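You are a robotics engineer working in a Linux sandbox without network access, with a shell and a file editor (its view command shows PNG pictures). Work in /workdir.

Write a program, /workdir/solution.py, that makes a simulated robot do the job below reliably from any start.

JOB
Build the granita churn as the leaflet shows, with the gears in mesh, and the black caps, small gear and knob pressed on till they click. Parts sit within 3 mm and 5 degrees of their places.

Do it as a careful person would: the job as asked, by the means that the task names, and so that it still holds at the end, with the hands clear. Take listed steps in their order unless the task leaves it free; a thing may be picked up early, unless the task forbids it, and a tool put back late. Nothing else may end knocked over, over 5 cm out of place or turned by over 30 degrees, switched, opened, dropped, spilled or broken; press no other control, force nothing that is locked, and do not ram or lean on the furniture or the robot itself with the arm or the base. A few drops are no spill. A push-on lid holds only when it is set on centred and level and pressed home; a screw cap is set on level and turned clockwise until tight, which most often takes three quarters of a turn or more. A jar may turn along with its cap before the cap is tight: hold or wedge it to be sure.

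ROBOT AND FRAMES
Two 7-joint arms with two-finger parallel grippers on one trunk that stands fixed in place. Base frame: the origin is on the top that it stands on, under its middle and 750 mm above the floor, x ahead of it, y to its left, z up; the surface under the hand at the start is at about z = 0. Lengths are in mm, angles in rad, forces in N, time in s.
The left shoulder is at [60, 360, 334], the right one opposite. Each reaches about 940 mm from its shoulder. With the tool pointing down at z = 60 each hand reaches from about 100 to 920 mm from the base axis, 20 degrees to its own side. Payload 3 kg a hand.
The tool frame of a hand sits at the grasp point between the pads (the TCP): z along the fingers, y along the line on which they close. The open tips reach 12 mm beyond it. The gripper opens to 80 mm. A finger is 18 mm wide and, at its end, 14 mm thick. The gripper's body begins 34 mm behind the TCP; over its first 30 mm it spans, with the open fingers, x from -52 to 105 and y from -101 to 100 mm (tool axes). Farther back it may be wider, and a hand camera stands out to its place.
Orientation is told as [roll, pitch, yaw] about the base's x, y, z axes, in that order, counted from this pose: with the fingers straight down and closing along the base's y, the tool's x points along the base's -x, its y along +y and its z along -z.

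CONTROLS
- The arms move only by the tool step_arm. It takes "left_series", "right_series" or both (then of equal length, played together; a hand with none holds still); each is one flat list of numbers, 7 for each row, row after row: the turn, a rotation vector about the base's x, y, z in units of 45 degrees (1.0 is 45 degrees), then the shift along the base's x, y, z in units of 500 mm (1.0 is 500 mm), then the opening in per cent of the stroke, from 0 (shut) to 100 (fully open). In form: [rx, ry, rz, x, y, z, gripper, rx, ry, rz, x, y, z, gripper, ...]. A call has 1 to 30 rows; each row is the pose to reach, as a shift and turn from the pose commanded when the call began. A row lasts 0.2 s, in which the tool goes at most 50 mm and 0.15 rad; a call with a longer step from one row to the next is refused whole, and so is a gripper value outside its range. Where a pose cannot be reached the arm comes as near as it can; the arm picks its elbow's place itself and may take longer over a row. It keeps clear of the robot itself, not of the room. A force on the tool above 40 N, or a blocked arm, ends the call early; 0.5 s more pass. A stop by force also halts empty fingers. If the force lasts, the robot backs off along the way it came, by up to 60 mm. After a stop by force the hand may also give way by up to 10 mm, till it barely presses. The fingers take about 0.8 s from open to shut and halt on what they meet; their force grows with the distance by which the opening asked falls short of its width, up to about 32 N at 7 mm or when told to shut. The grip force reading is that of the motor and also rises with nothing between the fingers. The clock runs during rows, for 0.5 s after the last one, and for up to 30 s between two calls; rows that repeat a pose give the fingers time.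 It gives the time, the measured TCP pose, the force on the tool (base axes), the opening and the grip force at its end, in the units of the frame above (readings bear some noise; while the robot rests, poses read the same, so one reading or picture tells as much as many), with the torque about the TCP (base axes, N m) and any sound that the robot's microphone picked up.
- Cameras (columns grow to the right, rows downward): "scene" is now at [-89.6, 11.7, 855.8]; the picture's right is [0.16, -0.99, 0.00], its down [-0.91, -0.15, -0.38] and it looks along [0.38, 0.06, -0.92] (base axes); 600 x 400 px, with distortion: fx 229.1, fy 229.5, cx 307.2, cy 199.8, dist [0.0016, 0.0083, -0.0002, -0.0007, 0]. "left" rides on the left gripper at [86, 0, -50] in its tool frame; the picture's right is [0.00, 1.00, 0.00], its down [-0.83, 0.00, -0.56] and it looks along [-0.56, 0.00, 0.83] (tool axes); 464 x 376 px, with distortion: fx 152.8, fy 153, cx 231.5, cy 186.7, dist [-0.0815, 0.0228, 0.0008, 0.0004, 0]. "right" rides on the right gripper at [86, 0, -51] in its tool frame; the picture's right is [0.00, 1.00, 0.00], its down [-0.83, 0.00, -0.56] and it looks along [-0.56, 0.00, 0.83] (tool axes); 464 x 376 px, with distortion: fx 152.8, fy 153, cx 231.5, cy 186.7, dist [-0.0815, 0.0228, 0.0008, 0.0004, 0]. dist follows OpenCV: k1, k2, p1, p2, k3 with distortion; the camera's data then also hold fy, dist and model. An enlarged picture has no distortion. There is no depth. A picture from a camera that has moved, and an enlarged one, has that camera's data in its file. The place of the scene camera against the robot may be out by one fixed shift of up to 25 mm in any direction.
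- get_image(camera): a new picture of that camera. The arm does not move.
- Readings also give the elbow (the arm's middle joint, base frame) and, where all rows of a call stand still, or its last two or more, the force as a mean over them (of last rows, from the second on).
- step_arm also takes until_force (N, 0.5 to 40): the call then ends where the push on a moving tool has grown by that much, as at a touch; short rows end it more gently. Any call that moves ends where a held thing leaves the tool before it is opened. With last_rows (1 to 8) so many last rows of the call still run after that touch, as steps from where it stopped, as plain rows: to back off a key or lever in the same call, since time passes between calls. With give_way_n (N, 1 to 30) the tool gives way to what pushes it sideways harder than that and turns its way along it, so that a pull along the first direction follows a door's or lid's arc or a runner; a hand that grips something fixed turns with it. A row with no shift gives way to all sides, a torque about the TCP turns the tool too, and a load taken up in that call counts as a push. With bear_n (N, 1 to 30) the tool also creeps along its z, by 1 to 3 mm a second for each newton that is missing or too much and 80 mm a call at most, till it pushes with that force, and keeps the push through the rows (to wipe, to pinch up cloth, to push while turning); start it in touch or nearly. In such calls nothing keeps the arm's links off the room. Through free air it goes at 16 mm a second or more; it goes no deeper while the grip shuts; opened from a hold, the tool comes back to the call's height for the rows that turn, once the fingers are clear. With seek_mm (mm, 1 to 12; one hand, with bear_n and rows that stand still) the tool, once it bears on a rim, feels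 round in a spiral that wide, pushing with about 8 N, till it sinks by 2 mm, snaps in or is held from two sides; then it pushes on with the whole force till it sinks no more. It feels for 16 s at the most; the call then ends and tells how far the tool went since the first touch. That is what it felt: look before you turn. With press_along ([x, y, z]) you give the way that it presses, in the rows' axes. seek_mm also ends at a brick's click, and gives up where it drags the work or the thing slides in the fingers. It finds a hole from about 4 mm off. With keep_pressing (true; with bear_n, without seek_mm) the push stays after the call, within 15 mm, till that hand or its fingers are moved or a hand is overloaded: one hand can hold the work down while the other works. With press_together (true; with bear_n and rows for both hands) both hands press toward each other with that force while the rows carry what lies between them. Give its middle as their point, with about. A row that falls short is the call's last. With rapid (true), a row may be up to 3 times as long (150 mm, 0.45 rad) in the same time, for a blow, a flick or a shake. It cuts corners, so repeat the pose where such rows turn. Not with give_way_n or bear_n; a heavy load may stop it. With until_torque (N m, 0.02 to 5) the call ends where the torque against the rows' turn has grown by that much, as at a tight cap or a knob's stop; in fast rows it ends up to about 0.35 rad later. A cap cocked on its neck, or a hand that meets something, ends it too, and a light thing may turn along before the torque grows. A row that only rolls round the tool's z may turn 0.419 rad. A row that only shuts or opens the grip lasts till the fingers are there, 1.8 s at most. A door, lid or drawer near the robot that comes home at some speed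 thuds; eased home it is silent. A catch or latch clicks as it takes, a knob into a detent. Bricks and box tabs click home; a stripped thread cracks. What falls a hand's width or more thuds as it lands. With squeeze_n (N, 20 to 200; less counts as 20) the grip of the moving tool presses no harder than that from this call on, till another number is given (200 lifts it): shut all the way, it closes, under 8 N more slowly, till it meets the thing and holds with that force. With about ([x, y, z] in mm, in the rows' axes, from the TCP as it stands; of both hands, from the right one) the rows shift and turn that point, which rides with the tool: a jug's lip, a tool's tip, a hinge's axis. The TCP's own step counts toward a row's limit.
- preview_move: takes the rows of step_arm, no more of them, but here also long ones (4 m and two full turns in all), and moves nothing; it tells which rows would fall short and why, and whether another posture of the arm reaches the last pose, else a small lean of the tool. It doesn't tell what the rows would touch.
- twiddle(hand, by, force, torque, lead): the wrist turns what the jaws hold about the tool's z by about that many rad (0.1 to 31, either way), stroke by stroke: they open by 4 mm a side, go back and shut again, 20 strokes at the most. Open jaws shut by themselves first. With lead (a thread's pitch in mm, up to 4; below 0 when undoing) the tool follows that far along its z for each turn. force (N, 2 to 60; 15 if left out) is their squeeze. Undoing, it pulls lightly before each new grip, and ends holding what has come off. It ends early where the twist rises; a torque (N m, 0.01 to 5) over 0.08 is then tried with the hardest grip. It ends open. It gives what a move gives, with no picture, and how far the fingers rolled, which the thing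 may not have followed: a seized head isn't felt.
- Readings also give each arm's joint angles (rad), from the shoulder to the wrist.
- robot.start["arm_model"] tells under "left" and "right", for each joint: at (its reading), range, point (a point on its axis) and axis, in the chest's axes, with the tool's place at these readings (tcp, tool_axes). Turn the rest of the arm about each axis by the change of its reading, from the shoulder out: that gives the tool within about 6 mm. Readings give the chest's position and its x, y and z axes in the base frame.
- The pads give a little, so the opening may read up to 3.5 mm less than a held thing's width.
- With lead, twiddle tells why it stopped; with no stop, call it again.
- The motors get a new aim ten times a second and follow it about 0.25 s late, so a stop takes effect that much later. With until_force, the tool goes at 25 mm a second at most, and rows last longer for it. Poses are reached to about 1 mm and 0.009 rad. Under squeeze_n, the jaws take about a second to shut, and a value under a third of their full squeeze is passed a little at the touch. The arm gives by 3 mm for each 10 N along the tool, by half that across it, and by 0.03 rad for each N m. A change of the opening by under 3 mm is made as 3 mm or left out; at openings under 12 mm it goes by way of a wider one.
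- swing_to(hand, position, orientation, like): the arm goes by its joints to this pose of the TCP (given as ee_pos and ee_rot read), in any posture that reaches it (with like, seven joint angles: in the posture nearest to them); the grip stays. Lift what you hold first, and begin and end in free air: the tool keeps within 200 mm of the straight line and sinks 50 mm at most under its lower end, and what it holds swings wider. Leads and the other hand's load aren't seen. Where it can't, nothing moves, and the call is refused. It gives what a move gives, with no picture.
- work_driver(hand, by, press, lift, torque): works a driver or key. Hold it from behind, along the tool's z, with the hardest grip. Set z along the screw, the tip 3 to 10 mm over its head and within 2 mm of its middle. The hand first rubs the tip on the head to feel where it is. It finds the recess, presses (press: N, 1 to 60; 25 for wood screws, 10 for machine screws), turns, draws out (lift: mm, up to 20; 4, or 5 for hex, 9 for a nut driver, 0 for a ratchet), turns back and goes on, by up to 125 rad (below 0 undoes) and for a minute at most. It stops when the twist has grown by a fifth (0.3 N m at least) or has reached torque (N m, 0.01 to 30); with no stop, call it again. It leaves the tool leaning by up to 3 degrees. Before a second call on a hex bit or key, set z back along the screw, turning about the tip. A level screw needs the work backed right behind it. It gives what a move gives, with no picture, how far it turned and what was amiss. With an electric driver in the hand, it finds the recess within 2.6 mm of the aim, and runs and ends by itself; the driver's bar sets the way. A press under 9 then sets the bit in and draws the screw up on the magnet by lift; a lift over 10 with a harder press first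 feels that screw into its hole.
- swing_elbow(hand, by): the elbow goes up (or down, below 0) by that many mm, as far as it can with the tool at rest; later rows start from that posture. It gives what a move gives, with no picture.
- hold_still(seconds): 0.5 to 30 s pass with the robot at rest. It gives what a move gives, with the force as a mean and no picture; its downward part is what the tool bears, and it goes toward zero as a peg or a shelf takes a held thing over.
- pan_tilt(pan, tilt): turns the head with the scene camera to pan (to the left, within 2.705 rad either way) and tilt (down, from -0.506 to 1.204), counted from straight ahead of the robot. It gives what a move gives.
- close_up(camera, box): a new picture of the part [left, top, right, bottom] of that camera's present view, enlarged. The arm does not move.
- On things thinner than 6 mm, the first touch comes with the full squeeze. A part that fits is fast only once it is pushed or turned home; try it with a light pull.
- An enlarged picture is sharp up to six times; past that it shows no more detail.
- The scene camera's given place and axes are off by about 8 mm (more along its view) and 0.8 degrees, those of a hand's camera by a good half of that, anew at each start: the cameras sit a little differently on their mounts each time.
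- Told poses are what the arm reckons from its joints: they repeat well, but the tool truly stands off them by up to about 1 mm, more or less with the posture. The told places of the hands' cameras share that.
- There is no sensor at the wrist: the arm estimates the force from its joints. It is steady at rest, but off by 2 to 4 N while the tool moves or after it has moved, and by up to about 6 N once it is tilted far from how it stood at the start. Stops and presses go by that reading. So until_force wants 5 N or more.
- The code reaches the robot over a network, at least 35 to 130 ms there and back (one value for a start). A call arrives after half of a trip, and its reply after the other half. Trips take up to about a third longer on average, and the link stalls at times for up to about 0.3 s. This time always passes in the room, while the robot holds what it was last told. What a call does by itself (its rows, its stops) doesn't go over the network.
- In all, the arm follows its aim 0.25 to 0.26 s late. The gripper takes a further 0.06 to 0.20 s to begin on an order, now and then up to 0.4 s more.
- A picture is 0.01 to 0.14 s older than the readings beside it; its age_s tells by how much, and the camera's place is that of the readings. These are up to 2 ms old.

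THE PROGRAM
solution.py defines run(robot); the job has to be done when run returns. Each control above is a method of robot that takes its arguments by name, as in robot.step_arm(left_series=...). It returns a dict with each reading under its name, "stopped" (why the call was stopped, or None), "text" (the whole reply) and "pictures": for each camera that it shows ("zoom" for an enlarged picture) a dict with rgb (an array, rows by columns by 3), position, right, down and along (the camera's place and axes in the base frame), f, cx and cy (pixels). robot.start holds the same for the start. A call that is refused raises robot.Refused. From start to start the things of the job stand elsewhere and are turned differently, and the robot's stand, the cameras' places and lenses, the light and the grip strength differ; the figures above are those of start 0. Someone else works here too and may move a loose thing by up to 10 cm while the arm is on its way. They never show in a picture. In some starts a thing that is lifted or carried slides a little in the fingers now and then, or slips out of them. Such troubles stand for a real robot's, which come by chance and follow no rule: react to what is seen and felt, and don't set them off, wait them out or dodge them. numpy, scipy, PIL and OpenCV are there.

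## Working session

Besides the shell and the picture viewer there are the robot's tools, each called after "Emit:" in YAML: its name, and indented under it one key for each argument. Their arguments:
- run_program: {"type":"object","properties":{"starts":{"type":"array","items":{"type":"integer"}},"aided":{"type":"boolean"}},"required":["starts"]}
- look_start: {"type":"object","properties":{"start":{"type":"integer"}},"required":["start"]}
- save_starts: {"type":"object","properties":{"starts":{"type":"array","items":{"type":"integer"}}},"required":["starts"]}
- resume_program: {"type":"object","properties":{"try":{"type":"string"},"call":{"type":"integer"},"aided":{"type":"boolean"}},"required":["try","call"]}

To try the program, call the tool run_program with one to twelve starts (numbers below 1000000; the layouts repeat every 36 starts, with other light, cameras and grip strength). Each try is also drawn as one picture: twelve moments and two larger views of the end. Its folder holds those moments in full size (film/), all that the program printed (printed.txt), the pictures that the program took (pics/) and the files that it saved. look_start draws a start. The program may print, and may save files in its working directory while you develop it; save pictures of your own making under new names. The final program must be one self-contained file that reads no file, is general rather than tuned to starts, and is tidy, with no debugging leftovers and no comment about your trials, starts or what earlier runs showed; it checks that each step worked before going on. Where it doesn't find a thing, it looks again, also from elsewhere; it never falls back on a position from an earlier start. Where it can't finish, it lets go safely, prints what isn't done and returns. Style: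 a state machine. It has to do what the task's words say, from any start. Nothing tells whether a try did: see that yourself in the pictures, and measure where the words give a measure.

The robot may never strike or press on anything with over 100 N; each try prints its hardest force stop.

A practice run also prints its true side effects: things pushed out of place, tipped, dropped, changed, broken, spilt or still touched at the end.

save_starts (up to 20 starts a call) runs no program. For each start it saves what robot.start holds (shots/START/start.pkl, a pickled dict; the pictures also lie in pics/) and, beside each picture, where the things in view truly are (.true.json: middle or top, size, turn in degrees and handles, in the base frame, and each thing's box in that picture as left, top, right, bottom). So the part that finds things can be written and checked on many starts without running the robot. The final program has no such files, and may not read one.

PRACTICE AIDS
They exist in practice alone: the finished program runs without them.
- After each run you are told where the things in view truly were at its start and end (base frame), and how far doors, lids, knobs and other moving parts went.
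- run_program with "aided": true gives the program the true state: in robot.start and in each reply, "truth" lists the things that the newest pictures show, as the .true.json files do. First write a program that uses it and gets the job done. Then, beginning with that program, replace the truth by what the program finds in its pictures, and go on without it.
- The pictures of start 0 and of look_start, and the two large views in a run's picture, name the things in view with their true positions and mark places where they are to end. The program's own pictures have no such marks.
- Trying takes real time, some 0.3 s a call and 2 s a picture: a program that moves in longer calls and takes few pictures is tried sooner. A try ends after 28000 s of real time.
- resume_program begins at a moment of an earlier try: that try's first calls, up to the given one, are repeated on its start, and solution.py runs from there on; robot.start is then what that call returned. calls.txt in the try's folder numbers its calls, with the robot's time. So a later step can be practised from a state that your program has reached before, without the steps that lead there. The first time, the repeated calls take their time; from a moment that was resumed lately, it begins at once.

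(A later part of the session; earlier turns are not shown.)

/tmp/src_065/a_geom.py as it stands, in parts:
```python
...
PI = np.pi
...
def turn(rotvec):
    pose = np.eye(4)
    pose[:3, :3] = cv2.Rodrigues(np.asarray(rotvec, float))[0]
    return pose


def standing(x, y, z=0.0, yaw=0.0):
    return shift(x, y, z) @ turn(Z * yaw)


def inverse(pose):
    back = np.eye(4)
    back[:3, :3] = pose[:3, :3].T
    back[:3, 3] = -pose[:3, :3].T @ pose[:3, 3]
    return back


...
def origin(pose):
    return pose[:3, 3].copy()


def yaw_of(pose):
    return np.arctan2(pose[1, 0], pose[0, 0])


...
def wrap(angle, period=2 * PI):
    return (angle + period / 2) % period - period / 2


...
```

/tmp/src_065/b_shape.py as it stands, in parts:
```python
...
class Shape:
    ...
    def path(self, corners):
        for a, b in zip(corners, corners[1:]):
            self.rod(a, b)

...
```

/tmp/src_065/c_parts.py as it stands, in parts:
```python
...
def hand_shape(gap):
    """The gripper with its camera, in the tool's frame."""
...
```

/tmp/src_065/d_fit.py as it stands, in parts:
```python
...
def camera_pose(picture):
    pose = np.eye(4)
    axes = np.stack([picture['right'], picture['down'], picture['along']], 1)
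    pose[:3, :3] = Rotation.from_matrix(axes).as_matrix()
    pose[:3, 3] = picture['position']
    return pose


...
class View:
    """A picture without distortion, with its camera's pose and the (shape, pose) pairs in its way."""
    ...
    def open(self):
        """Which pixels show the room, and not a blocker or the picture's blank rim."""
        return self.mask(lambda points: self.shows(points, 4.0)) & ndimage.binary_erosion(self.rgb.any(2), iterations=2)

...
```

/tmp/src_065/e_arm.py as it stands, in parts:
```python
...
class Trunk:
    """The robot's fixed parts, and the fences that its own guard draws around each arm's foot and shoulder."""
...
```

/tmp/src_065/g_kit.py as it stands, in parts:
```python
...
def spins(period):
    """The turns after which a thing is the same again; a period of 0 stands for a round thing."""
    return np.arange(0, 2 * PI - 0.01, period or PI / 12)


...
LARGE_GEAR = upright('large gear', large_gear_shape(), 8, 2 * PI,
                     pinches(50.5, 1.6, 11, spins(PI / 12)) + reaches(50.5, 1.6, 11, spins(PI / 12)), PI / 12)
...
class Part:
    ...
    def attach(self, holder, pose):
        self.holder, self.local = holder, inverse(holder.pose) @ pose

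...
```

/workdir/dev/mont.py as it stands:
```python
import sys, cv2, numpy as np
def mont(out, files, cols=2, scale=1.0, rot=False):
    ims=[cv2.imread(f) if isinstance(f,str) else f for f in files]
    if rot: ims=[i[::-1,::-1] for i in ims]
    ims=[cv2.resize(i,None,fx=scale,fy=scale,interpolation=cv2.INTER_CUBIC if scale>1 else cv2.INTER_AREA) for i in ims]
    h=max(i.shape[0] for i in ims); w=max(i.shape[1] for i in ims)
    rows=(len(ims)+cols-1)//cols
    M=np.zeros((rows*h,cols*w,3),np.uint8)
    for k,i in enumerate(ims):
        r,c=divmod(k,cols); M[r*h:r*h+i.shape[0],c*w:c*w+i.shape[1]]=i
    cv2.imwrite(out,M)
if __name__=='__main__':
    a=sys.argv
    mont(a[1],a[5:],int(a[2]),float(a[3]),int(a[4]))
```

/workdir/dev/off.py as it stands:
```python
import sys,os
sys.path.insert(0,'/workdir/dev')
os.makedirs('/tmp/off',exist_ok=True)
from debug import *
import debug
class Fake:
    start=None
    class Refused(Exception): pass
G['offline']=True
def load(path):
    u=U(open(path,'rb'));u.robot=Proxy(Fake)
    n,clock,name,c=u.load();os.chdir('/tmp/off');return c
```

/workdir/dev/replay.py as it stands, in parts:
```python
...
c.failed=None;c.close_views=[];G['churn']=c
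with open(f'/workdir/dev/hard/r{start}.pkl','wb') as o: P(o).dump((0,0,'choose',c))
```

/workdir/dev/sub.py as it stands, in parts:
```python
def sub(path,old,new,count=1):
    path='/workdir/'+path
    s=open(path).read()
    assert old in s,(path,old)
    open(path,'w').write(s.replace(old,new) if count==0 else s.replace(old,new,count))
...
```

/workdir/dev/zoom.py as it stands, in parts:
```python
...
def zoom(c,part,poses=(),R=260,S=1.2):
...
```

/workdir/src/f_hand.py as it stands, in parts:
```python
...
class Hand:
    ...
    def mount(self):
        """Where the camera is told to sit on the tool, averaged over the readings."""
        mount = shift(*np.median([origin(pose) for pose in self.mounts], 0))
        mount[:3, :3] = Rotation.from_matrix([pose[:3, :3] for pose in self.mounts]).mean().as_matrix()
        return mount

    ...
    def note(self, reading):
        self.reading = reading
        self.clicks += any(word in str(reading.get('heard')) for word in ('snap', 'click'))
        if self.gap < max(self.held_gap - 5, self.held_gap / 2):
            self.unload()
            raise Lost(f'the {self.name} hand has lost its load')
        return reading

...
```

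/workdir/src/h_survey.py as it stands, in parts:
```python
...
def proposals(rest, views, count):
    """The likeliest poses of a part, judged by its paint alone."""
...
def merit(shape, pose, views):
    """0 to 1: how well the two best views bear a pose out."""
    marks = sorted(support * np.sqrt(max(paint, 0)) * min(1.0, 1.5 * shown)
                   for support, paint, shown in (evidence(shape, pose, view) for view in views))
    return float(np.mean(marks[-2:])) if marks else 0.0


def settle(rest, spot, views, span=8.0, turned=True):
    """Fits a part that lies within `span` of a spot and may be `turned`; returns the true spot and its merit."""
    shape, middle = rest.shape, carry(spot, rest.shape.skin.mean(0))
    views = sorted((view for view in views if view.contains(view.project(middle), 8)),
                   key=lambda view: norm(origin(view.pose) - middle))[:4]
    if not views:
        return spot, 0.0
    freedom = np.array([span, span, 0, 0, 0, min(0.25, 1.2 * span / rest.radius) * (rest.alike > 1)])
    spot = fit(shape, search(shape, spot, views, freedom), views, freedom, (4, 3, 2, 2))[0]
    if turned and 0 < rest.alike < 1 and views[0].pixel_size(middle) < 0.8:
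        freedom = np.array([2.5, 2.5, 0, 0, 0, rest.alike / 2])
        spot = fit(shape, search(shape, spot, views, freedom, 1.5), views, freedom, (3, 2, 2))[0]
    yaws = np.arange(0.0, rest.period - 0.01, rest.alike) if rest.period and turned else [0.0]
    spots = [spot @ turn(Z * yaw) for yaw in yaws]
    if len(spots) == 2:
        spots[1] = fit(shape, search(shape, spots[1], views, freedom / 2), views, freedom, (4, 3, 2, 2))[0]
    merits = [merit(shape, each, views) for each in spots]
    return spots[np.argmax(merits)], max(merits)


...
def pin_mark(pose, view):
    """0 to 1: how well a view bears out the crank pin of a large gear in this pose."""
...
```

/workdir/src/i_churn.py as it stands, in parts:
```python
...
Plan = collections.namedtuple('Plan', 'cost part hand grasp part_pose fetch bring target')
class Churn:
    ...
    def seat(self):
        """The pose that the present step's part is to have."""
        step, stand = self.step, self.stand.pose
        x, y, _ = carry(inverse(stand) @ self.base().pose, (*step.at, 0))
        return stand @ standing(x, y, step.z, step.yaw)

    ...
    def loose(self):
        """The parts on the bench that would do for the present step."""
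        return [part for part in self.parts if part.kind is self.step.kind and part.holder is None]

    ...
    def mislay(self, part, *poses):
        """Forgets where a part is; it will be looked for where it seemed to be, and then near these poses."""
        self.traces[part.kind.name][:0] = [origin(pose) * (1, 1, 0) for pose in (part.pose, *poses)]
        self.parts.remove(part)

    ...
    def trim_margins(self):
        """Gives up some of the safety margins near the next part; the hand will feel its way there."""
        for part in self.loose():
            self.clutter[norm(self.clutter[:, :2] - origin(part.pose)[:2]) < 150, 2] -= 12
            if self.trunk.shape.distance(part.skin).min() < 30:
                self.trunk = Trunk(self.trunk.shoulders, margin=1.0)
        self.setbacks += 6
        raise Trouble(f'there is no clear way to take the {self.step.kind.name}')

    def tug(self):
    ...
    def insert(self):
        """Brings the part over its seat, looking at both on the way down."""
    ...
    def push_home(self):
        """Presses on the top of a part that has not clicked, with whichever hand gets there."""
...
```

```bash
cd /workdir/dev && cat > /tmp/p3.py <<'EOF'
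import sys;sys.path.insert(0,'/workdir/dev')
from sub import *
f='src/i_churn.py'
sub(f,'''        """Gives up some of the safety margins near the next part; the hand will feel its way there."""
''','''        """Gives up some of the safety margins near the next part; the hand will feel its way there.

        If that has not helped before, a part that seemed to lie tilted is also looked at anew.
        """
''')
sub(f,'''                self.trunk = Trunk(self.trunk.shoulders, margin=1.0)
''','''                self.trunk = Trunk(self.trunk.shoulders, margin=1.0)
            if part.propped and self.failed == self.trim_margins:
                self.mislay(part)
''')
sub('src/f_hand.py','        if self.gap < max(','        if self.held_gap and self.gap < max(')
EOF
python3 /tmp/p3.py; python3 replay.py 066_start438 | tail -n 1 | cut -c1-700
cat > t438.py <<'EOF'
from off import *
c=load('/workdir/dev/hard/r438.pkl')
class Dry:
    class Refused(Exception): pass
    def __init__(s,r): s.r=dict(r,stopped=None)
    def swing_to(s,hand,position,orientation,like):
        print('swing',hand,np.round(position));s.r=dict(s.r,heard=None,**{hand+'_ee_pos':position,hand+'_ee_rot':orientation,hand+'_joint angles':like});return s.r
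    def step_arm(s,**k):
        h='left' if 'left_series' in k else 'right';p=list(np.add(s.r[h+'_ee_pos'],np.array(k[h+'_series'][-4:-1])*500))
        print('step',h,np.round(p,1),k[h+'_series'][-1],k.get('until_force'))
        s.r=dict(s.r,heard='a click' if k.get('until_force') else None,**{h+'_ee_pos':p,h+'_finger_gap':k[h+'_series'][-1]*.8});return s.r
r=dict(c.hands[0].reading);r.update({k:v for k,v in c.hands[1].reading.items() if k.startswith('left')})
c.robot=Dry(r)
for h in c.hands: h.robot=c.robot
c.stand.local=standing(364,-451,0,np.radians(-96))
while len(c.built)<13:
    part=c.loose()[0];part.attach(c.stand,c.seat())
    if len(c.built)==12: break
    c.built.append(part)
c.plan=Plan(0,part,c.hands[1],None,None,None,None,None);c.clicks_before=0
print(origin(part.pose));print(c.push_home().__name__)
EOF
python3 t438.py
```

```text
[('stand', [370.0, -380.0, -91.0]), ('chiller pack', [454.0, -61.0, 160.0]), ('chiller pack', [349.0, -26.0, 168.0]), ('chiller pack', [146.0, -223.0, 120.0]), ('chiller pack', [105.0, -135.0, 127.0]), ('can', [433.0, -176.0, 0.0]), ('paddle', [96.0, -610.0, 7.0]), ('lid', [253.0, -181.0, 0.0]), ('bridge', [244.0, -381.0, -90.0]), ('large gear', [488.0, -385.0, 165.0]), ('cap', [154.0, -432.0, 0.0]), ('cap', [330.0, -569.0, 0.0]), ('small gear', [457.0, -569.0, 0.0]), ('knob', [164.0, -313.0, 118.0])] [735. 735.]
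[ 344.63 -486.07  163.3 ]
swing right [ 345. -486.  278.]
step right [ 344.6 -486.1  277.9] 0.0 None
step right [ 344.6 -486.1  242.9] 0.0 None
step right [ 344.6 -486.1  212.9] 0.0 None
step right [ 344.6 -486.1  188.9] 0.0 30
step right [ 344.6 -486.1  242.9] 0.0 None
step right [ 344.6 -486.1  277.9] 0.0 None
check
```

```bash
cd /workdir/dev && cat > /tmp/yel.py <<'EOF'
import glob,cv2,numpy as np,sys,os
sys.path.insert(0,'/workdir/dev')
from mont import mont
fs=sorted(glob.glob(f'/workdir/runs/{sys.argv[1]}/pics/*zoom.png'));out=[]
for f in fs[-45:]:
    im=cv2.imread(f);h=cv2.cvtColor(im,cv2.COLOR_BGR2HSV);y=((h[...,0]>19)&(h[...,0]<32)&(h[...,1]>170)).mean()
    if y>0.02: im=im[::-1,::-1].copy();cv2.putText(im,os.path.basename(f)[:3],(3,20),0,.8,(0,255,0),2);out.append(im)
mont('/tmp/y.jpg',out[:16],4,0.75)
EOF
python3 /tmp/yel.py 066_start364
```

```text
(no output)
```

View /tmp/y.jpg

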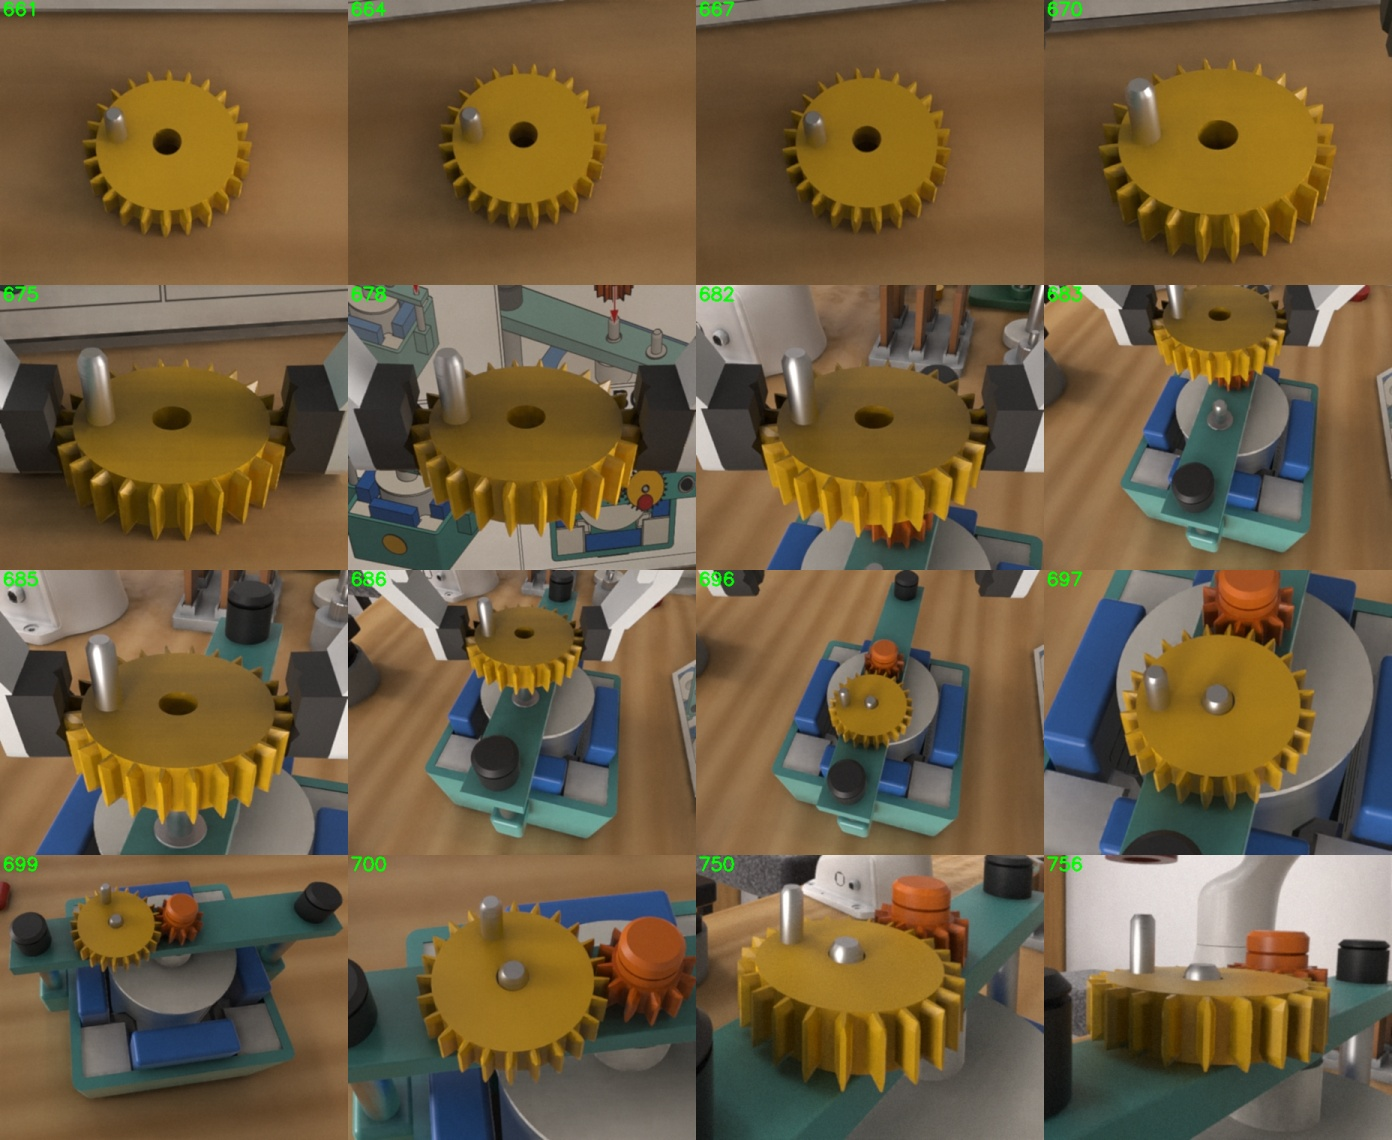

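```bash
cd /workdir/dev && cat > tpin.py <<'EOF'
import json
from off import *
R=LARGE_GEAR.rests[0];mount=np.eye(4);mount[:3,:3]=np.array([[0,1,0],[-.827,0,-.562],[-.562,0,.827]]).T;mount[:3,3]=(86,0,-50)
truth={'066_start364':172,'066_start362':-98,'066_start360':-87,'066_start365':47,'066_start368':-93,'066_start381':92,'066_start438':-100}
for run,true in truth.items():
    n=0
    for f in sorted(glob.glob(f'/workdir/runs/{run}/pics/*zoom.json'))[-110:]:
        p=json.load(open(f));im=cv2.imread(f[:-4]+'png');h=cv2.cvtColor(im,cv2.COLOR_BGR2HSV);y=((h[...,0]>19)&(h[...,0]<32)&(h[...,1]>150)).mean()
        if y<.06 or not 120<p['position'][2]<230: continue
        p['rgb']=im[:,:,::-1];told=camera_pose(p);v=View(p,told,[(hand_shape(80),told@inverse(mount))])
        g=proposals(R,[v],1)
        if not g: continue
        s,m=settle(R,g[0],[v])
        if m<.55: continue
        spots=[s@turn(Z*a) for a in spins(PI/12)];ms=np.array([merit(R.shape,e,[v]) for e in spots]);ps=np.array([pin_mark(e,v) for e in spots])
        err=lambda e:round(np.degrees(wrap(yaw_of(e)-np.radians(true-90))))
        print(run[-3:],os.path.basename(f)[:3],'merit',round(m,2),'err',err(s),'margin',(np.sort(ms)[-1]-np.sort(ms)[-2]).round(3),'| pin err',err(spots[ps.argmax()]),np.sort(ps)[-3:].round(2),'| both',err(spots[(ps+ms).argmax()]))
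        n+=1
        if n>3: break
EOF
time python3 tpin.py
```

```text
365 664 merit 0.79 err 0 margin 0.013 | pin err 0 [0.13 0.21 0.31] | both 0
368 589 merit 0.66 err -1 margin 0.015 | pin err -1 [0.14 0.21 0.34] | both -1
381 574 merit 0.59 err -120 margin 0.001 | pin err 0 [0.15 0.18 0.26] | both 0
438 670 merit 0.61 err 0 margin 0.029 | pin err 0 [0.09 0.12 0.38] | both 0
438 673 merit 0.65 err 1 margin 0.023 | pin err 1 [0.08 0.13 0.36] | both 1
real	0m15.984s
user	0m15.255s
sys	0m0.351s
```

```bash
cd /workdir/dev && sed -i 's/if m<.55/if m<.3/; s/y<.06/y<.03/; s/120<p\[.position.\]\[2\]<230/100<p["position"][2]<260/; s/n>3/n>2/' tpin.py && time python3 tpin.py
```

```text
364 661 merit 0.47 err 0 margin 0.022 | pin err 0 [0.16 0.2  0.3 ] | both 0
364 664 merit 0.5 err 15 margin 0.002 | pin err 0 [0.13 0.24 0.29] | both 0
364 667 merit 0.49 err -15 margin 0.006 | pin err 0 [0.13 0.26 0.29] | both 0
362 604 merit 0.42 err 0 margin 0.015 | pin err 0 [0.13 0.21 0.25] | both 0
362 607 merit 0.37 err 157 margin 0.004 | pin err 7 [0.12 0.14 0.15] | both 7
362 626 merit 0.4 err 16 margin 0.011 | pin err 1 [0.11 0.15 0.18] | both 1
360 459 merit 0.79 err 1 margin 0.008 | pin err 1 [0.16 0.21 0.28] | both 1
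360 574 merit 0.5 err -2 margin 0.02 | pin err -2 [0.12 0.15 0.25] | both -2
360 585 merit 0.38 err 162 margin 0.008 | pin err 87 [0.48 0.54 0.55] | both 87
365 426 merit 0.7 err -179 margin 0.002 | pin err 1 [0.15 0.17 0.36] | both 1
365 429 merit 0.62 err 0 margin 0.005 | pin err 0 [0.15 0.21 0.38] | both 0
365 433 merit 0.58 err 142 margin 0.001 | pin err -143 [0.29 0.34 0.5 ] | both -143
368 589 merit 0.66 err -1 margin 0.015 | pin err -1 [0.14 0.21 0.34] | both -1
368 599 merit 0.34 err -20 margin 0.014 | pin err -110 [0.19 0.21 0.26] | both -110
368 607 merit 0.39 err 108 margin 0.005 | pin err -87 [0.22 0.25 0.25] | both -102
381 574 merit 0.59 err -120 margin 0.001 | pin err 0 [0.15 0.18 0.26] | both 0
381 591 merit 0.3 err 175 margin 0.004 | pin err 160 [0.15 0.15 0.16] | both 175
381 667 merit 0.44 err 103 margin 0.017 | pin err 118 [0.17 0.18 0.19] | both 103
438 670 merit 0.61 err 0 margin 0.029 | pin err 0 [0.09 0.12 0.38] | both 0
438 673 merit 0.65 err 1 margin 0.023 | pin err 1 [0.08 0.13 0.36] | both 1
438 683 merit 0.37 err 7 margin 0.003 | pin err 7 [0.15 0.15 0.15] | both 7
real	0m17.172s
user	0m16.663s
sys	0m0.280s
```

```bash
cd /workdir/dev && cat > /tmp/p4.py <<'EOF'
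import sys;sys.path.insert(0,'/workdir/dev')
from sub import *
sub('src/h_survey.py','''    return spots[np.argmax(merits)], max(merits)
''','''    pins = [np.mean([pin_mark(each, view) for view in views]) if rest in LARGE_GEAR.rests else 0.0 for each in spots]
    best = np.argmax(np.add(merits, pins))
    return spots[best], merits[best]
''')
EOF
python3 /tmp/p4.py; python3 t362.py | sed -n 2,4p; python3 replay.py 066_start362 | tail -n 1 | cut -c1-600; cd /workdir && dev/build.sh && python3 -m pyflakes solution.py; awk 'length>120' solution.py | wc -l; wc -l solution.py; python3 -c "import solution"; rm -rf __pycache__; cp solution.py /tmp/sol_067.py; cp -r src /tmp/src_067; diff /tmp/sol_065.py solution.py | grep -c '^[<>]'
```

```text
[(0.79, array([ 382.24, -442.3 ,    0.  ,    0.  ,    0.  ,  165.  ]))]
settle 0.8164180145956978 [ 380.88 -440.66    0.      0.      0.    173.75] [array([0.79, 0.98, 1.  ]), array([0.86, 0.99, 1.  ]), array([0.76, 0.96, 1.  ])]
0.8164180145956978 True [ 380.88 -440.66    0.      0.      0.    173.75] 576
[('stand', [356.0, -148.0, -88.0]), ('chiller pack', [502.0, -192.0, 100.0]), ('chiller pack', [489.0, -88.0, 67.0]), ('chiller pack', [583.0, 132.0, 19.0]), ('chiller pack', [254.0, 111.0, 7.0]), ('can', [367.0, 80.0, 0.0]), ('paddle', [364.0, -325.0, 6.0]), ('lid', [152.0, 9.0, 0.0]), ('bridge', [139.0, -188.0, -115.0]), ('large gear', [380.0, -441.0, 165.0]), ('cap', [287.0, -334.0, 0.0]), ('cap', [245.0, -215.0, 0.0]), ('small gear', [261.0, -535.0, 0.0]), ('knob', [284.0, -468.0, 146.0])] [731. 735.]
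2700 solution.py
0
2700 solution.py
80
python3.13: No module named pyflakes
```

Emit:
run_program:
  starts: [438,372,373,374,375,376,377]

```text
start 438: the program ran to its end; ended at 1100 s after 756 calls; force stops 0; side effects: none; picture: runs/068_start438/film.png
truly, at the start (base frame, mm): churn stand middle [369.0, -380.0, 82.0], turned -90.0 degrees; chiller pack middle [106.0, -135.0, 47.0], turned 127.0 degrees; chiller pack middle [455.0, -60.0, 47.0], turned 160.0 degrees; chiller pack middle [350.0, -25.0, 47.0], turned -11.0 degrees; chiller pack middle [147.0, -223.0, 47.0], turned 119.0 degrees; freezing can middle [433.0, -175.0, 53.0], turned -66.0 degrees; can lid middle [253.0, -181.0, 14.0], turned 106.0 degrees; gear bridge middle [245.0, -380.0, 13.0], turned -90.0 degrees; large gear middle [487.0, -384.0, 13.0], turned -100.0 degrees; locking cap middle [331.0, -568.0, 9.0], turned -99.0 degrees; small gear middle [459.0, -568.0, 11.0], turned 6.0 degrees; crank knob middle [158.0, -298.0, 9.0], turned -62.0 degrees; press spindle middle [425.0, 35.0, 31.0], turned -90.0 degrees; spindle holder middle [425.0, 35.0, 15.0], turned -90.0 degrees; oak stave middle [340.0, 64.0, 47.0], turned -90.0 degrees; handwheel middle [515.0, 60.0, 9.0], turned -90.0 degrees
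truly, at the end (base frame, mm): churn stand middle [361.0, -412.0, 82.0], turned -93.0 degrees; chiller pack middle [416.0, -415.0, 59.0], turned 87.0 degrees; chiller pack middle [305.0, -408.0, 59.0], turned 87.0 degrees; chiller pack middle [358.0, -467.0, 59.0], turned 177.0 degrees; chiller pack middle [363.0, -355.0, 59.0], turned -3.0 degrees; freezing can middle [361.0, -411.0, 65.0], turned 5.0 degrees; can lid middle [361.0, -410.0, 124.0], turned 57.0 degrees; gear bridge middle [361.0, -411.0, 153.0], turned -93.0 degrees; large gear middle [360.0, -448.0, 164.0], turned -89.0 degrees; locking cap middle [366.0, -327.0, 159.0], turned 6.0 degrees; locking cap middle [357.0, -497.0, 159.0], turned -42.0 degrees; small gear middle [361.0, -410.0, 162.0], turned 83.0 degrees; crank knob middle [345.0, -448.0, 180.0], turned 59.0 degrees
The churn is built.

start 372: the program ran to its end; ended at 811 s after 613 calls; force stops 0; side effects: none; picture: runs/068_start372/film.png
truly, at the start (base frame, mm): churn stand middle [369.0, -130.0, 82.0], turned -90.0 degrees; chiller pack middle [154.0, -23.0, 47.0], turned 153.0 degrees; chiller pack middle [275.0, 211.0, 47.0], turned 130.0 degrees; chiller pack middle [451.0, 51.0, 47.0], turned 8.0 degrees; chiller pack middle [526.0, 223.0, 47.0], turned 110.0 degrees; freezing can middle [355.0, 46.0, 53.0], turned -8.0 degrees; churn paddle middle [300.0, -426.0, 75.0], turned -27.0 degrees; can lid middle [183.0, 90.0, 14.0], turned -102.0 degrees; gear bridge middle [143.0, -164.0, 13.0], turned -117.0 degrees; large gear middle [449.0, -284.0, 13.0], turned -102.0 degrees; locking cap middle [267.0, -506.0, 9.0], turned -47.0 degrees; locking cap middle [210.0, -304.0, 9.0], turned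 87.0 degrees; small gear middle [366.0, -541.0, 11.0], turned 91.0 degrees; crank knob middle [465.0, -371.0, 9.0], turned 141.0 degrees; leaflet middle [614.0, -87.0, 133.0], turned -95.0 degrees; granita pot middle [280.0, -715.0, 28.0], turned -90.0 degrees
truly, at the end (base frame, mm): churn stand middle [369.0, -130.0, 82.0], turned -90.0 degrees; chiller pack middle [369.0, -73.0, 59.0], turned 0.0 degrees; chiller pack middle [370.0, -185.0, 59.0], turned 0.0 degrees; chiller pack middle [426.0, -130.0, 59.0], turned -90.0 degrees; chiller pack middle [313.0, -129.0, 59.0], turned 89.0 degrees; freezing can middle [369.0, -131.0, 65.0], turned 6.0 degrees; can lid middle [370.0, -131.0, 124.0], turned -1.0 degrees; gear bridge middle [370.0, -131.0, 153.0], turned -90.0 degrees; large gear middle [370.0, -167.0, 164.0], turned -92.0 degrees; locking cap middle [370.0, -215.0, 159.0], turned 73.0 degrees; locking cap middle [370.0, -45.0, 159.0], turned -17.0 degrees; small gear middle [371.0, -132.0, 162.0], turned 32.0 degrees; crank knob middle [355.0, -167.0, 180.0], turned 23.0 degrees
The churn is built.

start 373: the program ran to its end; ended at 950 s after 721 calls; force stops 0; side effects: none; picture: runs/068_start373/film.png
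truly, at the start (base frame, mm): churn stand middle [391.0, -111.0, 82.0], turned 3.0 degrees; chiller pack middle [290.0, 57.0, 47.0], turned 92.0 degrees; chiller pack middle [333.0, 64.0, 47.0], turned -101.0 degrees; chiller pack middle [209.0, 81.0, 47.0], turned 39.0 degrees; chiller pack middle [384.0, 209.0, 47.0], turned 64.0 degrees; freezing can middle [462.0, 48.0, 53.0], turned 173.0 degrees; churn paddle middle [448.0, -379.0, 75.0], turned -109.0 degrees; can lid middle [116.0, -68.0, 14.0], turned 106.0 degrees; gear bridge middle [258.0, -121.0, 13.0], turned -91.0 degrees; large gear middle [156.0, -211.0, 13.0], turned 120.0 degrees; locking cap middle [316.0, -232.0, 9.0], turned -143.0 degrees; locking cap middle [397.0, -463.0, 9.0], turned -59.0 degrees; small gear middle [300.0, -289.0, 11.0], turned 63.0 degrees; crank knob middle [278.0, -408.0, 9.0], turned 72.0 degrees; leaflet middle [632.0, -130.0, 133.0], turned -90.0 degrees; granita pot middle [280.0, -715.0, 28.0], turned -90.0 degrees
truly, at the end (base frame, mm): churn stand middle [391.0, -111.0, 82.0], turned 3.0 degrees; chiller pack middle [389.0, -54.0, 59.0], turned 3.0 degrees; chiller pack middle [335.0, -112.0, 59.0], turned 94.0 degrees; chiller pack middle [448.0, -107.0, 59.0], turned 93.0 degrees; chiller pack middle [393.0, -166.0, 59.0], turned 2.0 degrees; freezing can middle [391.0, -111.0, 65.0], turned 25.0 degrees; churn paddle middle [392.0, -110.0, 91.0], turned -87.0 degrees; can lid middle [392.0, -111.0, 124.0], turned 103.0 degrees; gear bridge middle [392.0, -110.0, 153.0], turned 3.0 degrees; large gear middle [429.0, -108.0, 164.0], turned 4.0 degrees; locking cap middle [306.0, -114.0, 159.0], turned -156.0 degrees; locking cap middle [476.0, -106.0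, 159.0], turned -56.0 degrees; small gear middle [392.0, -110.0, 162.0], turned 93.0 degrees; crank knob middle [430.0, -124.0, 180.0], turned 42.0 degrees
carry: the right hand has lost its load
lower: the right hand has lost its load
grasp: the lid is not where it was
The churn is built.

start 374: the program ran to its end; ended at 930 s after 688 calls; force stops 0; side effects: none; picture: runs/068_start374/film.png
truly, at the start (base frame, mm): churn stand middle [392.0, 3.0, 82.0], turned -83.0 degrees; chiller pack middle [244.0, -16.0, 47.0], turned -179.0 degrees; chiller pack middle [300.0, 300.0, 47.0], turned 11.0 degrees; chiller pack middle [130.0, 204.0, 47.0], turned 128.0 degrees; chiller pack middle [472.0, 302.0, 47.0], turned -84.0 degrees; freezing can middle [413.0, 173.0, 53.0], turned -95.0 degrees; churn paddle middle [371.0, -265.0, 75.0], turned -157.0 degrees; can lid middle [278.0, 171.0, 14.0], turned -83.0 degrees; gear bridge middle [118.0, -14.0, 13.0], turned -92.0 degrees; large gear middle [207.0, -321.0, 13.0], turned 117.0 degrees; locking cap middle [269.0, -65.0, 9.0], turned 165.0 degrees; locking cap middle [266.0, -235.0, 9.0], turned -160.0 degrees; small gear middle [345.0, -134.0, 11.0], turned -87.0 degrees; crank knob middle [226.0, -173.0, 9.0], turned 108.0 degrees; leaflet middle [622.0, -49.0, 133.0], turned -89.0 degrees; press spindle middle [425.0, 435.0, 31.0], turned -90.0 degrees
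truly, at the end (base frame, mm): churn stand middle [392.0, 4.0, 82.0], turned -83.0 degrees; chiller pack middle [449.0, 10.0, 59.0], turned 97.0 degrees; chiller pack middle [400.0, -51.0, 59.0], turned -173.0 degrees; chiller pack middle [387.0, 59.0, 59.0], turned 7.0 degrees; chiller pack middle [337.0, -3.0, 59.0], turned -83.0 degrees; freezing can middle [393.0, 4.0, 65.0], turned 31.0 degrees; churn paddle middle [393.0, 5.0, 91.0], turned -82.0 degrees; can lid middle [393.0, 4.0, 124.0], turned 163.0 degrees; gear bridge middle [393.0, 4.0, 153.0], turned -83.0 degrees; large gear middle [397.0, -32.0, 164.0], turned -88.0 degrees; locking cap middle [383.0, 88.0, 159.0], turned 112.0 degrees; locking cap middle [403.0, -81.0, 159.0], turned 71.0 degrees; small gear middle [393.0, 5.0, 162.0], turned -50.0 degrees; crank knob middle [382.0, -32.0, 180.0], turned -30.0 degrees
The churn is built.

start 375: the program ran to its end; ended at 777 s after 642 calls; force stops 0; side effects: none; picture: runs/068_start375/film.png
truly, at the start (base frame, mm): churn stand middle [350.0, 25.0, 82.0], turned -87.0 degrees; chiller pack middle [497.0, 270.0, 47.0], turned 121.0 degrees; chiller pack middle [390.0, 309.0, 47.0], turned -179.0 degrees; chiller pack middle [343.0, 385.0, 47.0], turned 17.0 degrees; chiller pack middle [260.0, 308.0, 47.0], turned 107.0 degrees; freezing can middle [415.0, 190.0, 53.0], turned -90.0 degrees; churn paddle middle [123.0, -25.0, 75.0], turned 83.0 degrees; can lid middle [279.0, 190.0, 14.0], turned 6.0 degrees; gear bridge middle [232.0, -147.0, 13.0], turned -162.0 degrees; large gear middle [52.0, -166.0, 13.0], turned 158.0 degrees; locking cap middle [379.0, -148.0, 9.0], turned 165.0 degrees; locking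 cap middle [474.0, -260.0, 9.0], turned 170.0 degrees; small gear middle [454.0, -199.0, 11.0], turned 120.0 degrees; crank knob middle [170.0, 169.0, 9.0], turned 16.0 degrees; leaflet middle [627.0, -50.0, 133.0], turned -91.0 degrees; handwheel middle [515.0, 460.0, 9.0], turned -90.0 degrees
truly, at the end (base frame, mm): churn stand middle [350.0, 25.0, 82.0], turned -87.0 degrees; chiller pack middle [294.0, 21.0, 59.0], turned 93.0 degrees; chiller pack middle [353.0, -31.0, 59.0], turned -178.0 degrees; chiller pack middle [406.0, 28.0, 59.0], turned -87.0 degrees; chiller pack middle [349.0, 81.0, 59.0], turned -177.0 degrees; freezing can middle [351.0, 24.0, 65.0], turned -87.0 degrees; churn paddle middle [349.0, 26.0, 91.0], turned 93.0 degrees; can lid middle [350.0, 25.0, 124.0], turned -51.0 degrees; gear bridge middle [350.0, 25.0, 153.0], turned -87.0 degrees; large gear middle [351.0, -11.0, 164.0], turned -89.0 degrees; locking cap middle [346.0, 110.0, 159.0], turned 106.0 degrees; locking cap middle [354.0, -60.0, 159.0], turned -83.0 degrees; small gear middle [349.0, 26.0, 162.0], turned 155.0 degrees; crank knob middle [336.0, -11.0, 180.0], turned 35.0 degrees
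grasp: the cap is not where it was
The churn is built.

start 376: the program ran to its end; ended at 858 s after 637 calls; force stops 0; side effects: none; picture: runs/068_start376/film.png
truly, at the start (base frame, mm): churn stand middle [429.0, -10.0, 82.0], turned 88.0 degrees; chiller pack middle [180.0, 196.0, 47.0], turned -105.0 degrees; chiller pack middle [305.0, 358.0, 47.0], turned -7.0 degrees; chiller pack middle [260.0, 56.0, 47.0], turned -2.0 degrees; chiller pack middle [211.0, 330.0, 47.0], turned 37.0 degrees; freezing can middle [457.0, 222.0, 53.0], turned -38.0 degrees; churn paddle middle [398.0, -179.0, 75.0], turned 68.0 degrees; can lid middle [323.0, 214.0, 14.0], turned -98.0 degrees; gear bridge middle [164.0, -199.0, 13.0], turned -112.0 degrees; large gear middle [482.0, -353.0, 13.0], turned -63.0 degrees; locking cap middle [277.0, -123.0, 9.0], turned 107.0 degrees; locking cap middle [256.0, -399.0, 9.0], turned 117.0 degrees; small gear middle [298.0, -65.0, 11.0], turned -103.0 degrees; crank knob middle [301.0, -283.0, 9.0], turned -125.0 degrees; leaflet middle [623.0, -78.0, 133.0], turned -90.0 degrees; granita pot middle [280.0, -565.0, 28.0], turned -90.0 degrees
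truly, at the end (base frame, mm): churn stand middle [429.0, -10.0, 82.0], turned 88.0 degrees; chiller pack middle [431.0, 46.0, 59.0], turned -3.0 degrees; chiller pack middle [373.0, -8.0, 59.0], turned 88.0 degrees; chiller pack middle [485.0, -13.0, 59.0], turned 88.0 degrees; chiller pack middle [426.0, -66.0, 59.0], turned 178.0 degrees; freezing can middle [427.0, -9.0, 65.0], turned 66.0 degrees; churn paddle middle [426.0, -10.0, 91.0], turned -130.0 degrees; can lid middle [427.0, -11.0, 124.0], turned -115.0 degrees; gear bridge middle [427.0, -11.0, 153.0], turned 88.0 degrees; large gear middle [428.0, 26.0, 164.0], turned 58.0 degrees; locking cap middle [431.0, 75.0, 159.0], turned -120.0 degrees; locking cap middle [424.0, -95.0, 159.0], turned 100.0 degrees; small gear middle [426.0, -10.0, 162.0], turned -8.0 degrees; crank knob middle [441.0, 18.0, 180.0], turned 87.0 degrees
The churn is built.

start 377: the program ran to its end; ended at 872 s after 688 calls; force stops 0; side effects: none; picture: runs/068_start377/film.png
truly, at the start (base frame, mm): churn stand middle [366.0, -71.0, 82.0], turned -83.0 degrees; chiller pack middle [141.0, 223.0, 47.0], turned -40.0 degrees; chiller pack middle [230.0, 222.0, 47.0], turned -55.0 degrees; chiller pack middle [462.0, 85.0, 47.0], turned -125.0 degrees; chiller pack middle [467.0, 171.0, 47.0], turned -51.0 degrees; freezing can middle [349.0, 132.0, 53.0], turned 1.0 degrees; churn paddle middle [85.0, -209.0, 75.0], turned 28.0 degrees; can lid middle [151.0, 6.0, 14.0], turned 37.0 degrees; gear bridge middle [245.0, -80.0, 13.0], turned -90.0 degrees; large gear middle [508.0, -411.0, 13.0], turned -40.0 degrees; locking cap middle [197.0, -271.0, 9.0], turned 145.0 degrees;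 locking cap middle [319.0, -376.0, 9.0], turned -85.0 degrees; small gear middle [439.0, -272.0, 11.0], turned 98.0 degrees; crank knob middle [235.0, -490.0, 9.0], turned 140.0 degrees; leaflet middle [633.0, -97.0, 133.0], turned -90.0 degrees; granita pot middle [280.0, -665.0, 28.0], turned -90.0 degrees
truly, at the end (base frame, mm): churn stand middle [366.0, -71.0, 82.0], turned -83.0 degrees; chiller pack middle [359.0, -15.0, 59.0], turned -173.0 degrees; chiller pack middle [421.0, -64.0, 59.0], turned -83.0 degrees; chiller pack middle [373.0, -125.0, 59.0], turned 7.0 degrees; chiller pack middle [311.0, -77.0, 59.0], turned -83.0 degrees; freezing can middle [367.0, -70.0, 65.0], turned 23.0 degrees; can lid middle [366.0, -70.0, 124.0], turned -61.0 degrees; gear bridge middle [366.0, -71.0, 153.0], turned -82.0 degrees; large gear middle [371.0, -107.0, 164.0], turned -84.0 degrees; locking cap middle [356.0, 14.0, 159.0], turned 77.0 degrees; locking cap middle [377.0, -155.0, 159.0], turned -122.0 degrees; small gear middle [366.0, -71.0, 162.0], turned -111.0 degrees; crank knob middle [355.0, -109.0, 180.0], turned 47.0 degrees
grasp: the bridge is not where it was
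The churn is built.
```

```bash
cd /workdir/dev && cat > /tmp/last.py <<'EOF'
import glob,cv2,numpy as np,sys,os
sys.path.insert(0,'/workdir/dev')
from mont import mont
fs=sorted(glob.glob(f'/workdir/runs/{sys.argv[1]}/pics/*zoom.png'));out=[]
for f in fs[-int(sys.argv[2]):][:int(sys.argv[3])]:
    im=cv2.imread(f);im=im[::-1,::-1].copy();cv2.putText(im,os.path.basename(f)[:3],(3,24),0,1,(0,255,0),2);out.append(im)
mont('/tmp/y.jpg',out,6,0.55)
EOF
python3 /tmp/last.py 068_start376 36 36; grep -n "def bridge_shape" -A22 ../src/c_parts.py; sed -n 1,22p ../src/c_parts.py
```

```text
92:def bridge_shape():
93-    """The axle of the large gear stands on +x."""
94-    shape, top = Shape(TEAL), BRIDGE_THICKNESS
95-    shape.rounded_block((-99.2, -15.05, 0), (99.2, 15.05, top - 0.2), 0.0)
96-    shape.bare()
97-    for x, radius in ((0, 5.8), (POST_X, 4.5), (-POST_X, 4.5)):
98-        shape.ring((x, 0, top - 0.2), radius)
99-    shape.turned([(8.05, top - 0.2), (8.05, top + 0.9), (4, top + 0.9), (4, 23.5), (2.8, 25.3)], AXLE_X, plain=(0, 3))
100-    return shape
101-
102-
103-def cap_shape():
104-    shape = Shape(BLACK)
105-    shape.turned([(10, 0), (10, 16), (8, 18)])
106-    shape.ring((0, 0, 0), BORE)
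107-    return shape
108-
109-
110-def add_teeth(shape, count, root, tip, half, phase=0.0):
111-    for angle in phase + np.arange(count) * 2 * PI / count:
112-        pose, top = turn(Z * angle), GEAR_THICKNESS - 0.9
113-        shape.path(carry(pose, [(tip, 0, 0.9), (tip, 0, top)]))
114-        for side in (1, -1):

# ---------------------------------------------------------------- the kit and the hand
# Each part's frame has its origin in the middle of its foot, with z up as it is built in.

ANY = (-999, 999)
# Hue (degrees), saturation and lightness are counted against the bench's wood (see View.colours);
# `tint` is the way in which the tones change at an edge, from whatever lies around to this paint.
Paint = collections.namedtuple('Paint', 'hue saturation lightness tint')
TEAL = Paint((197, 222), (0.25, 9), ANY, (0, -1, -0.2))
BLUE = Paint((222, 255), (0.45, 9), ANY, (0, -0.5, -1))
YELLOW = Paint((72, 95), (0.85, 9), ANY, (0.3, 0, 1))
ORANGE = Paint((42, 71), (0.85, 9), ANY, (0, 1, 0.3))
RED = Paint((5, 42), (0.55, 9), ANY, (0, 1, 0))
BLACK = Paint(ANY, (-1, 0.42), (-9, -0.4), (-1, 0, 0))
WHITE = Paint(ANY, (-1, 0.22), (-0.1, 9), None)
GREY = Paint(ANY, (-1, 0.3), ANY, None)
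WOOD = Paint((50, 78), (0.38, 0.76), ANY, None)

QUARTERS = [turn(Z * k * PI / 2) for k in range(4)]

POST_X, AXLE_X, CRANK_RADIUS, BORE = 85.0, 36.9, 15.6, 4.4
FLOOR_Z, SLOT_Y, BRIDGE_Z, BRIDGE_THICKNESS, GEAR_THICKNESS = 12.0, 56.2, 140.5, 9.0, 12.0
```

View /tmp/y.jpg

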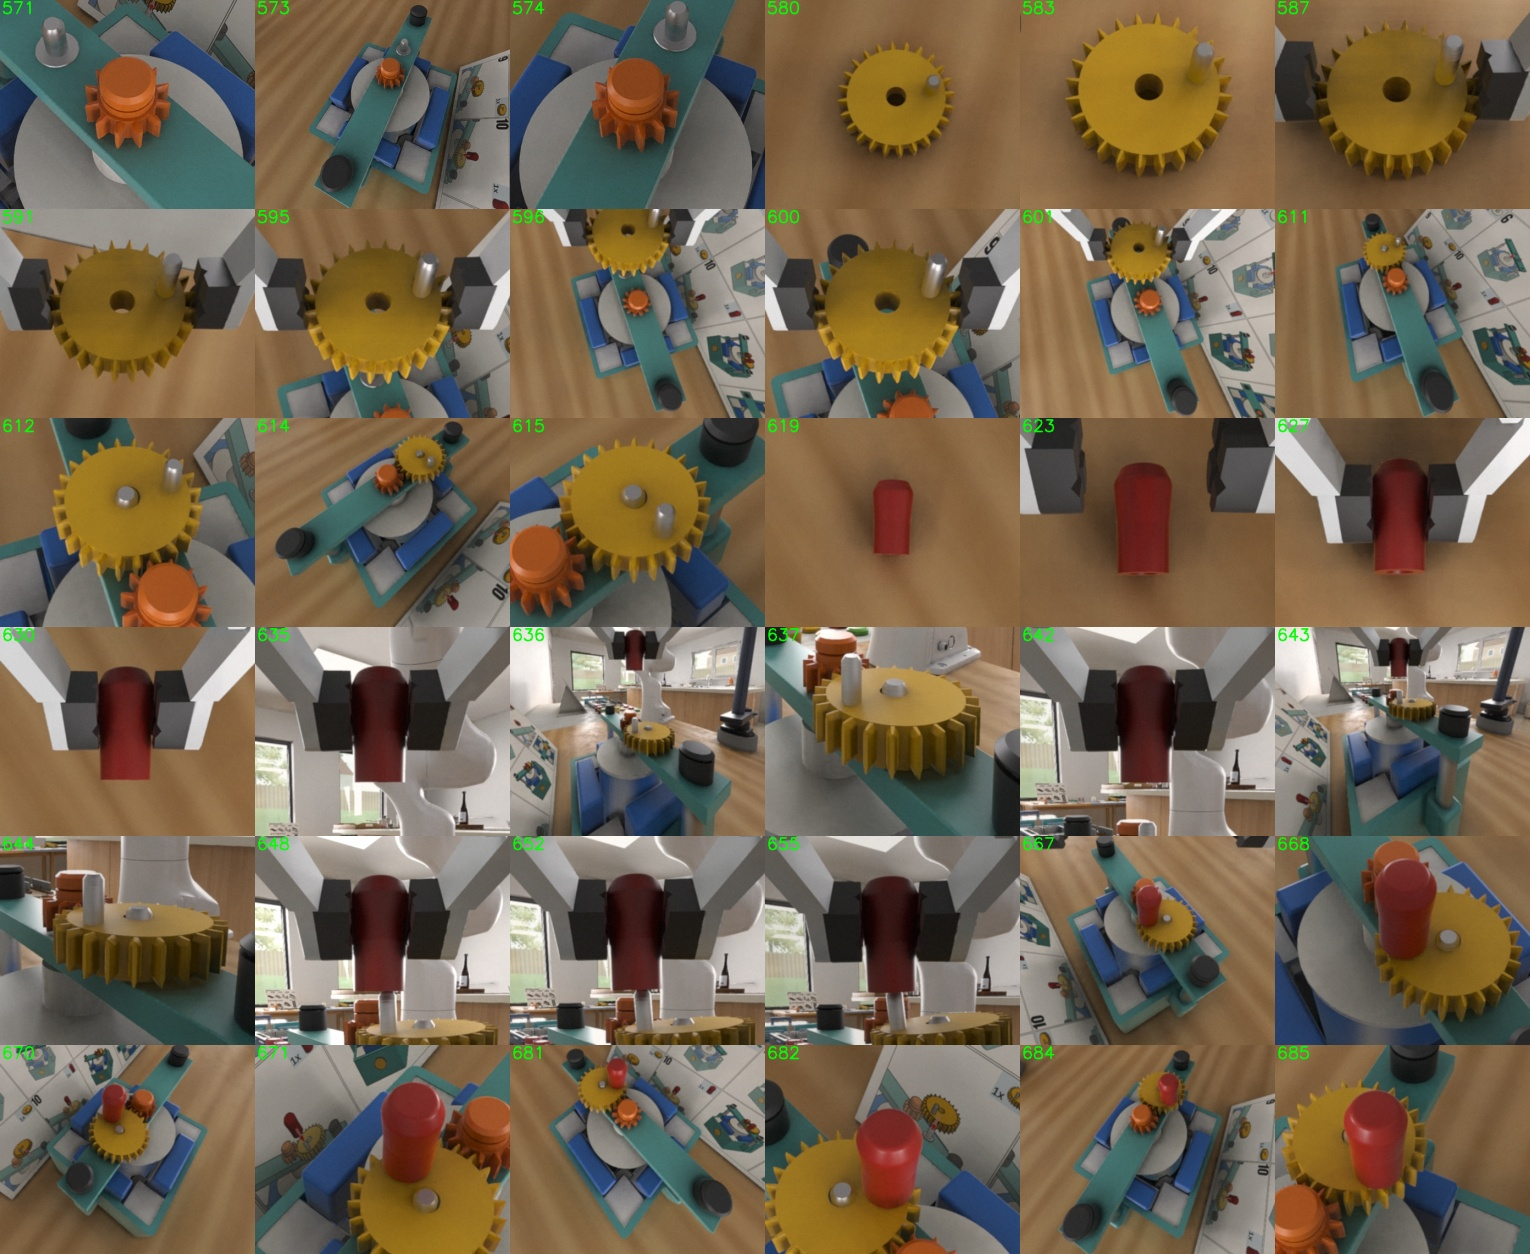

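Emit:
save_starts:
  starts: [376]

```text
shots/376: start.pkl, pics/000_scene.true.json, pics/000_right.true.json, pics/000_left.true.json
```

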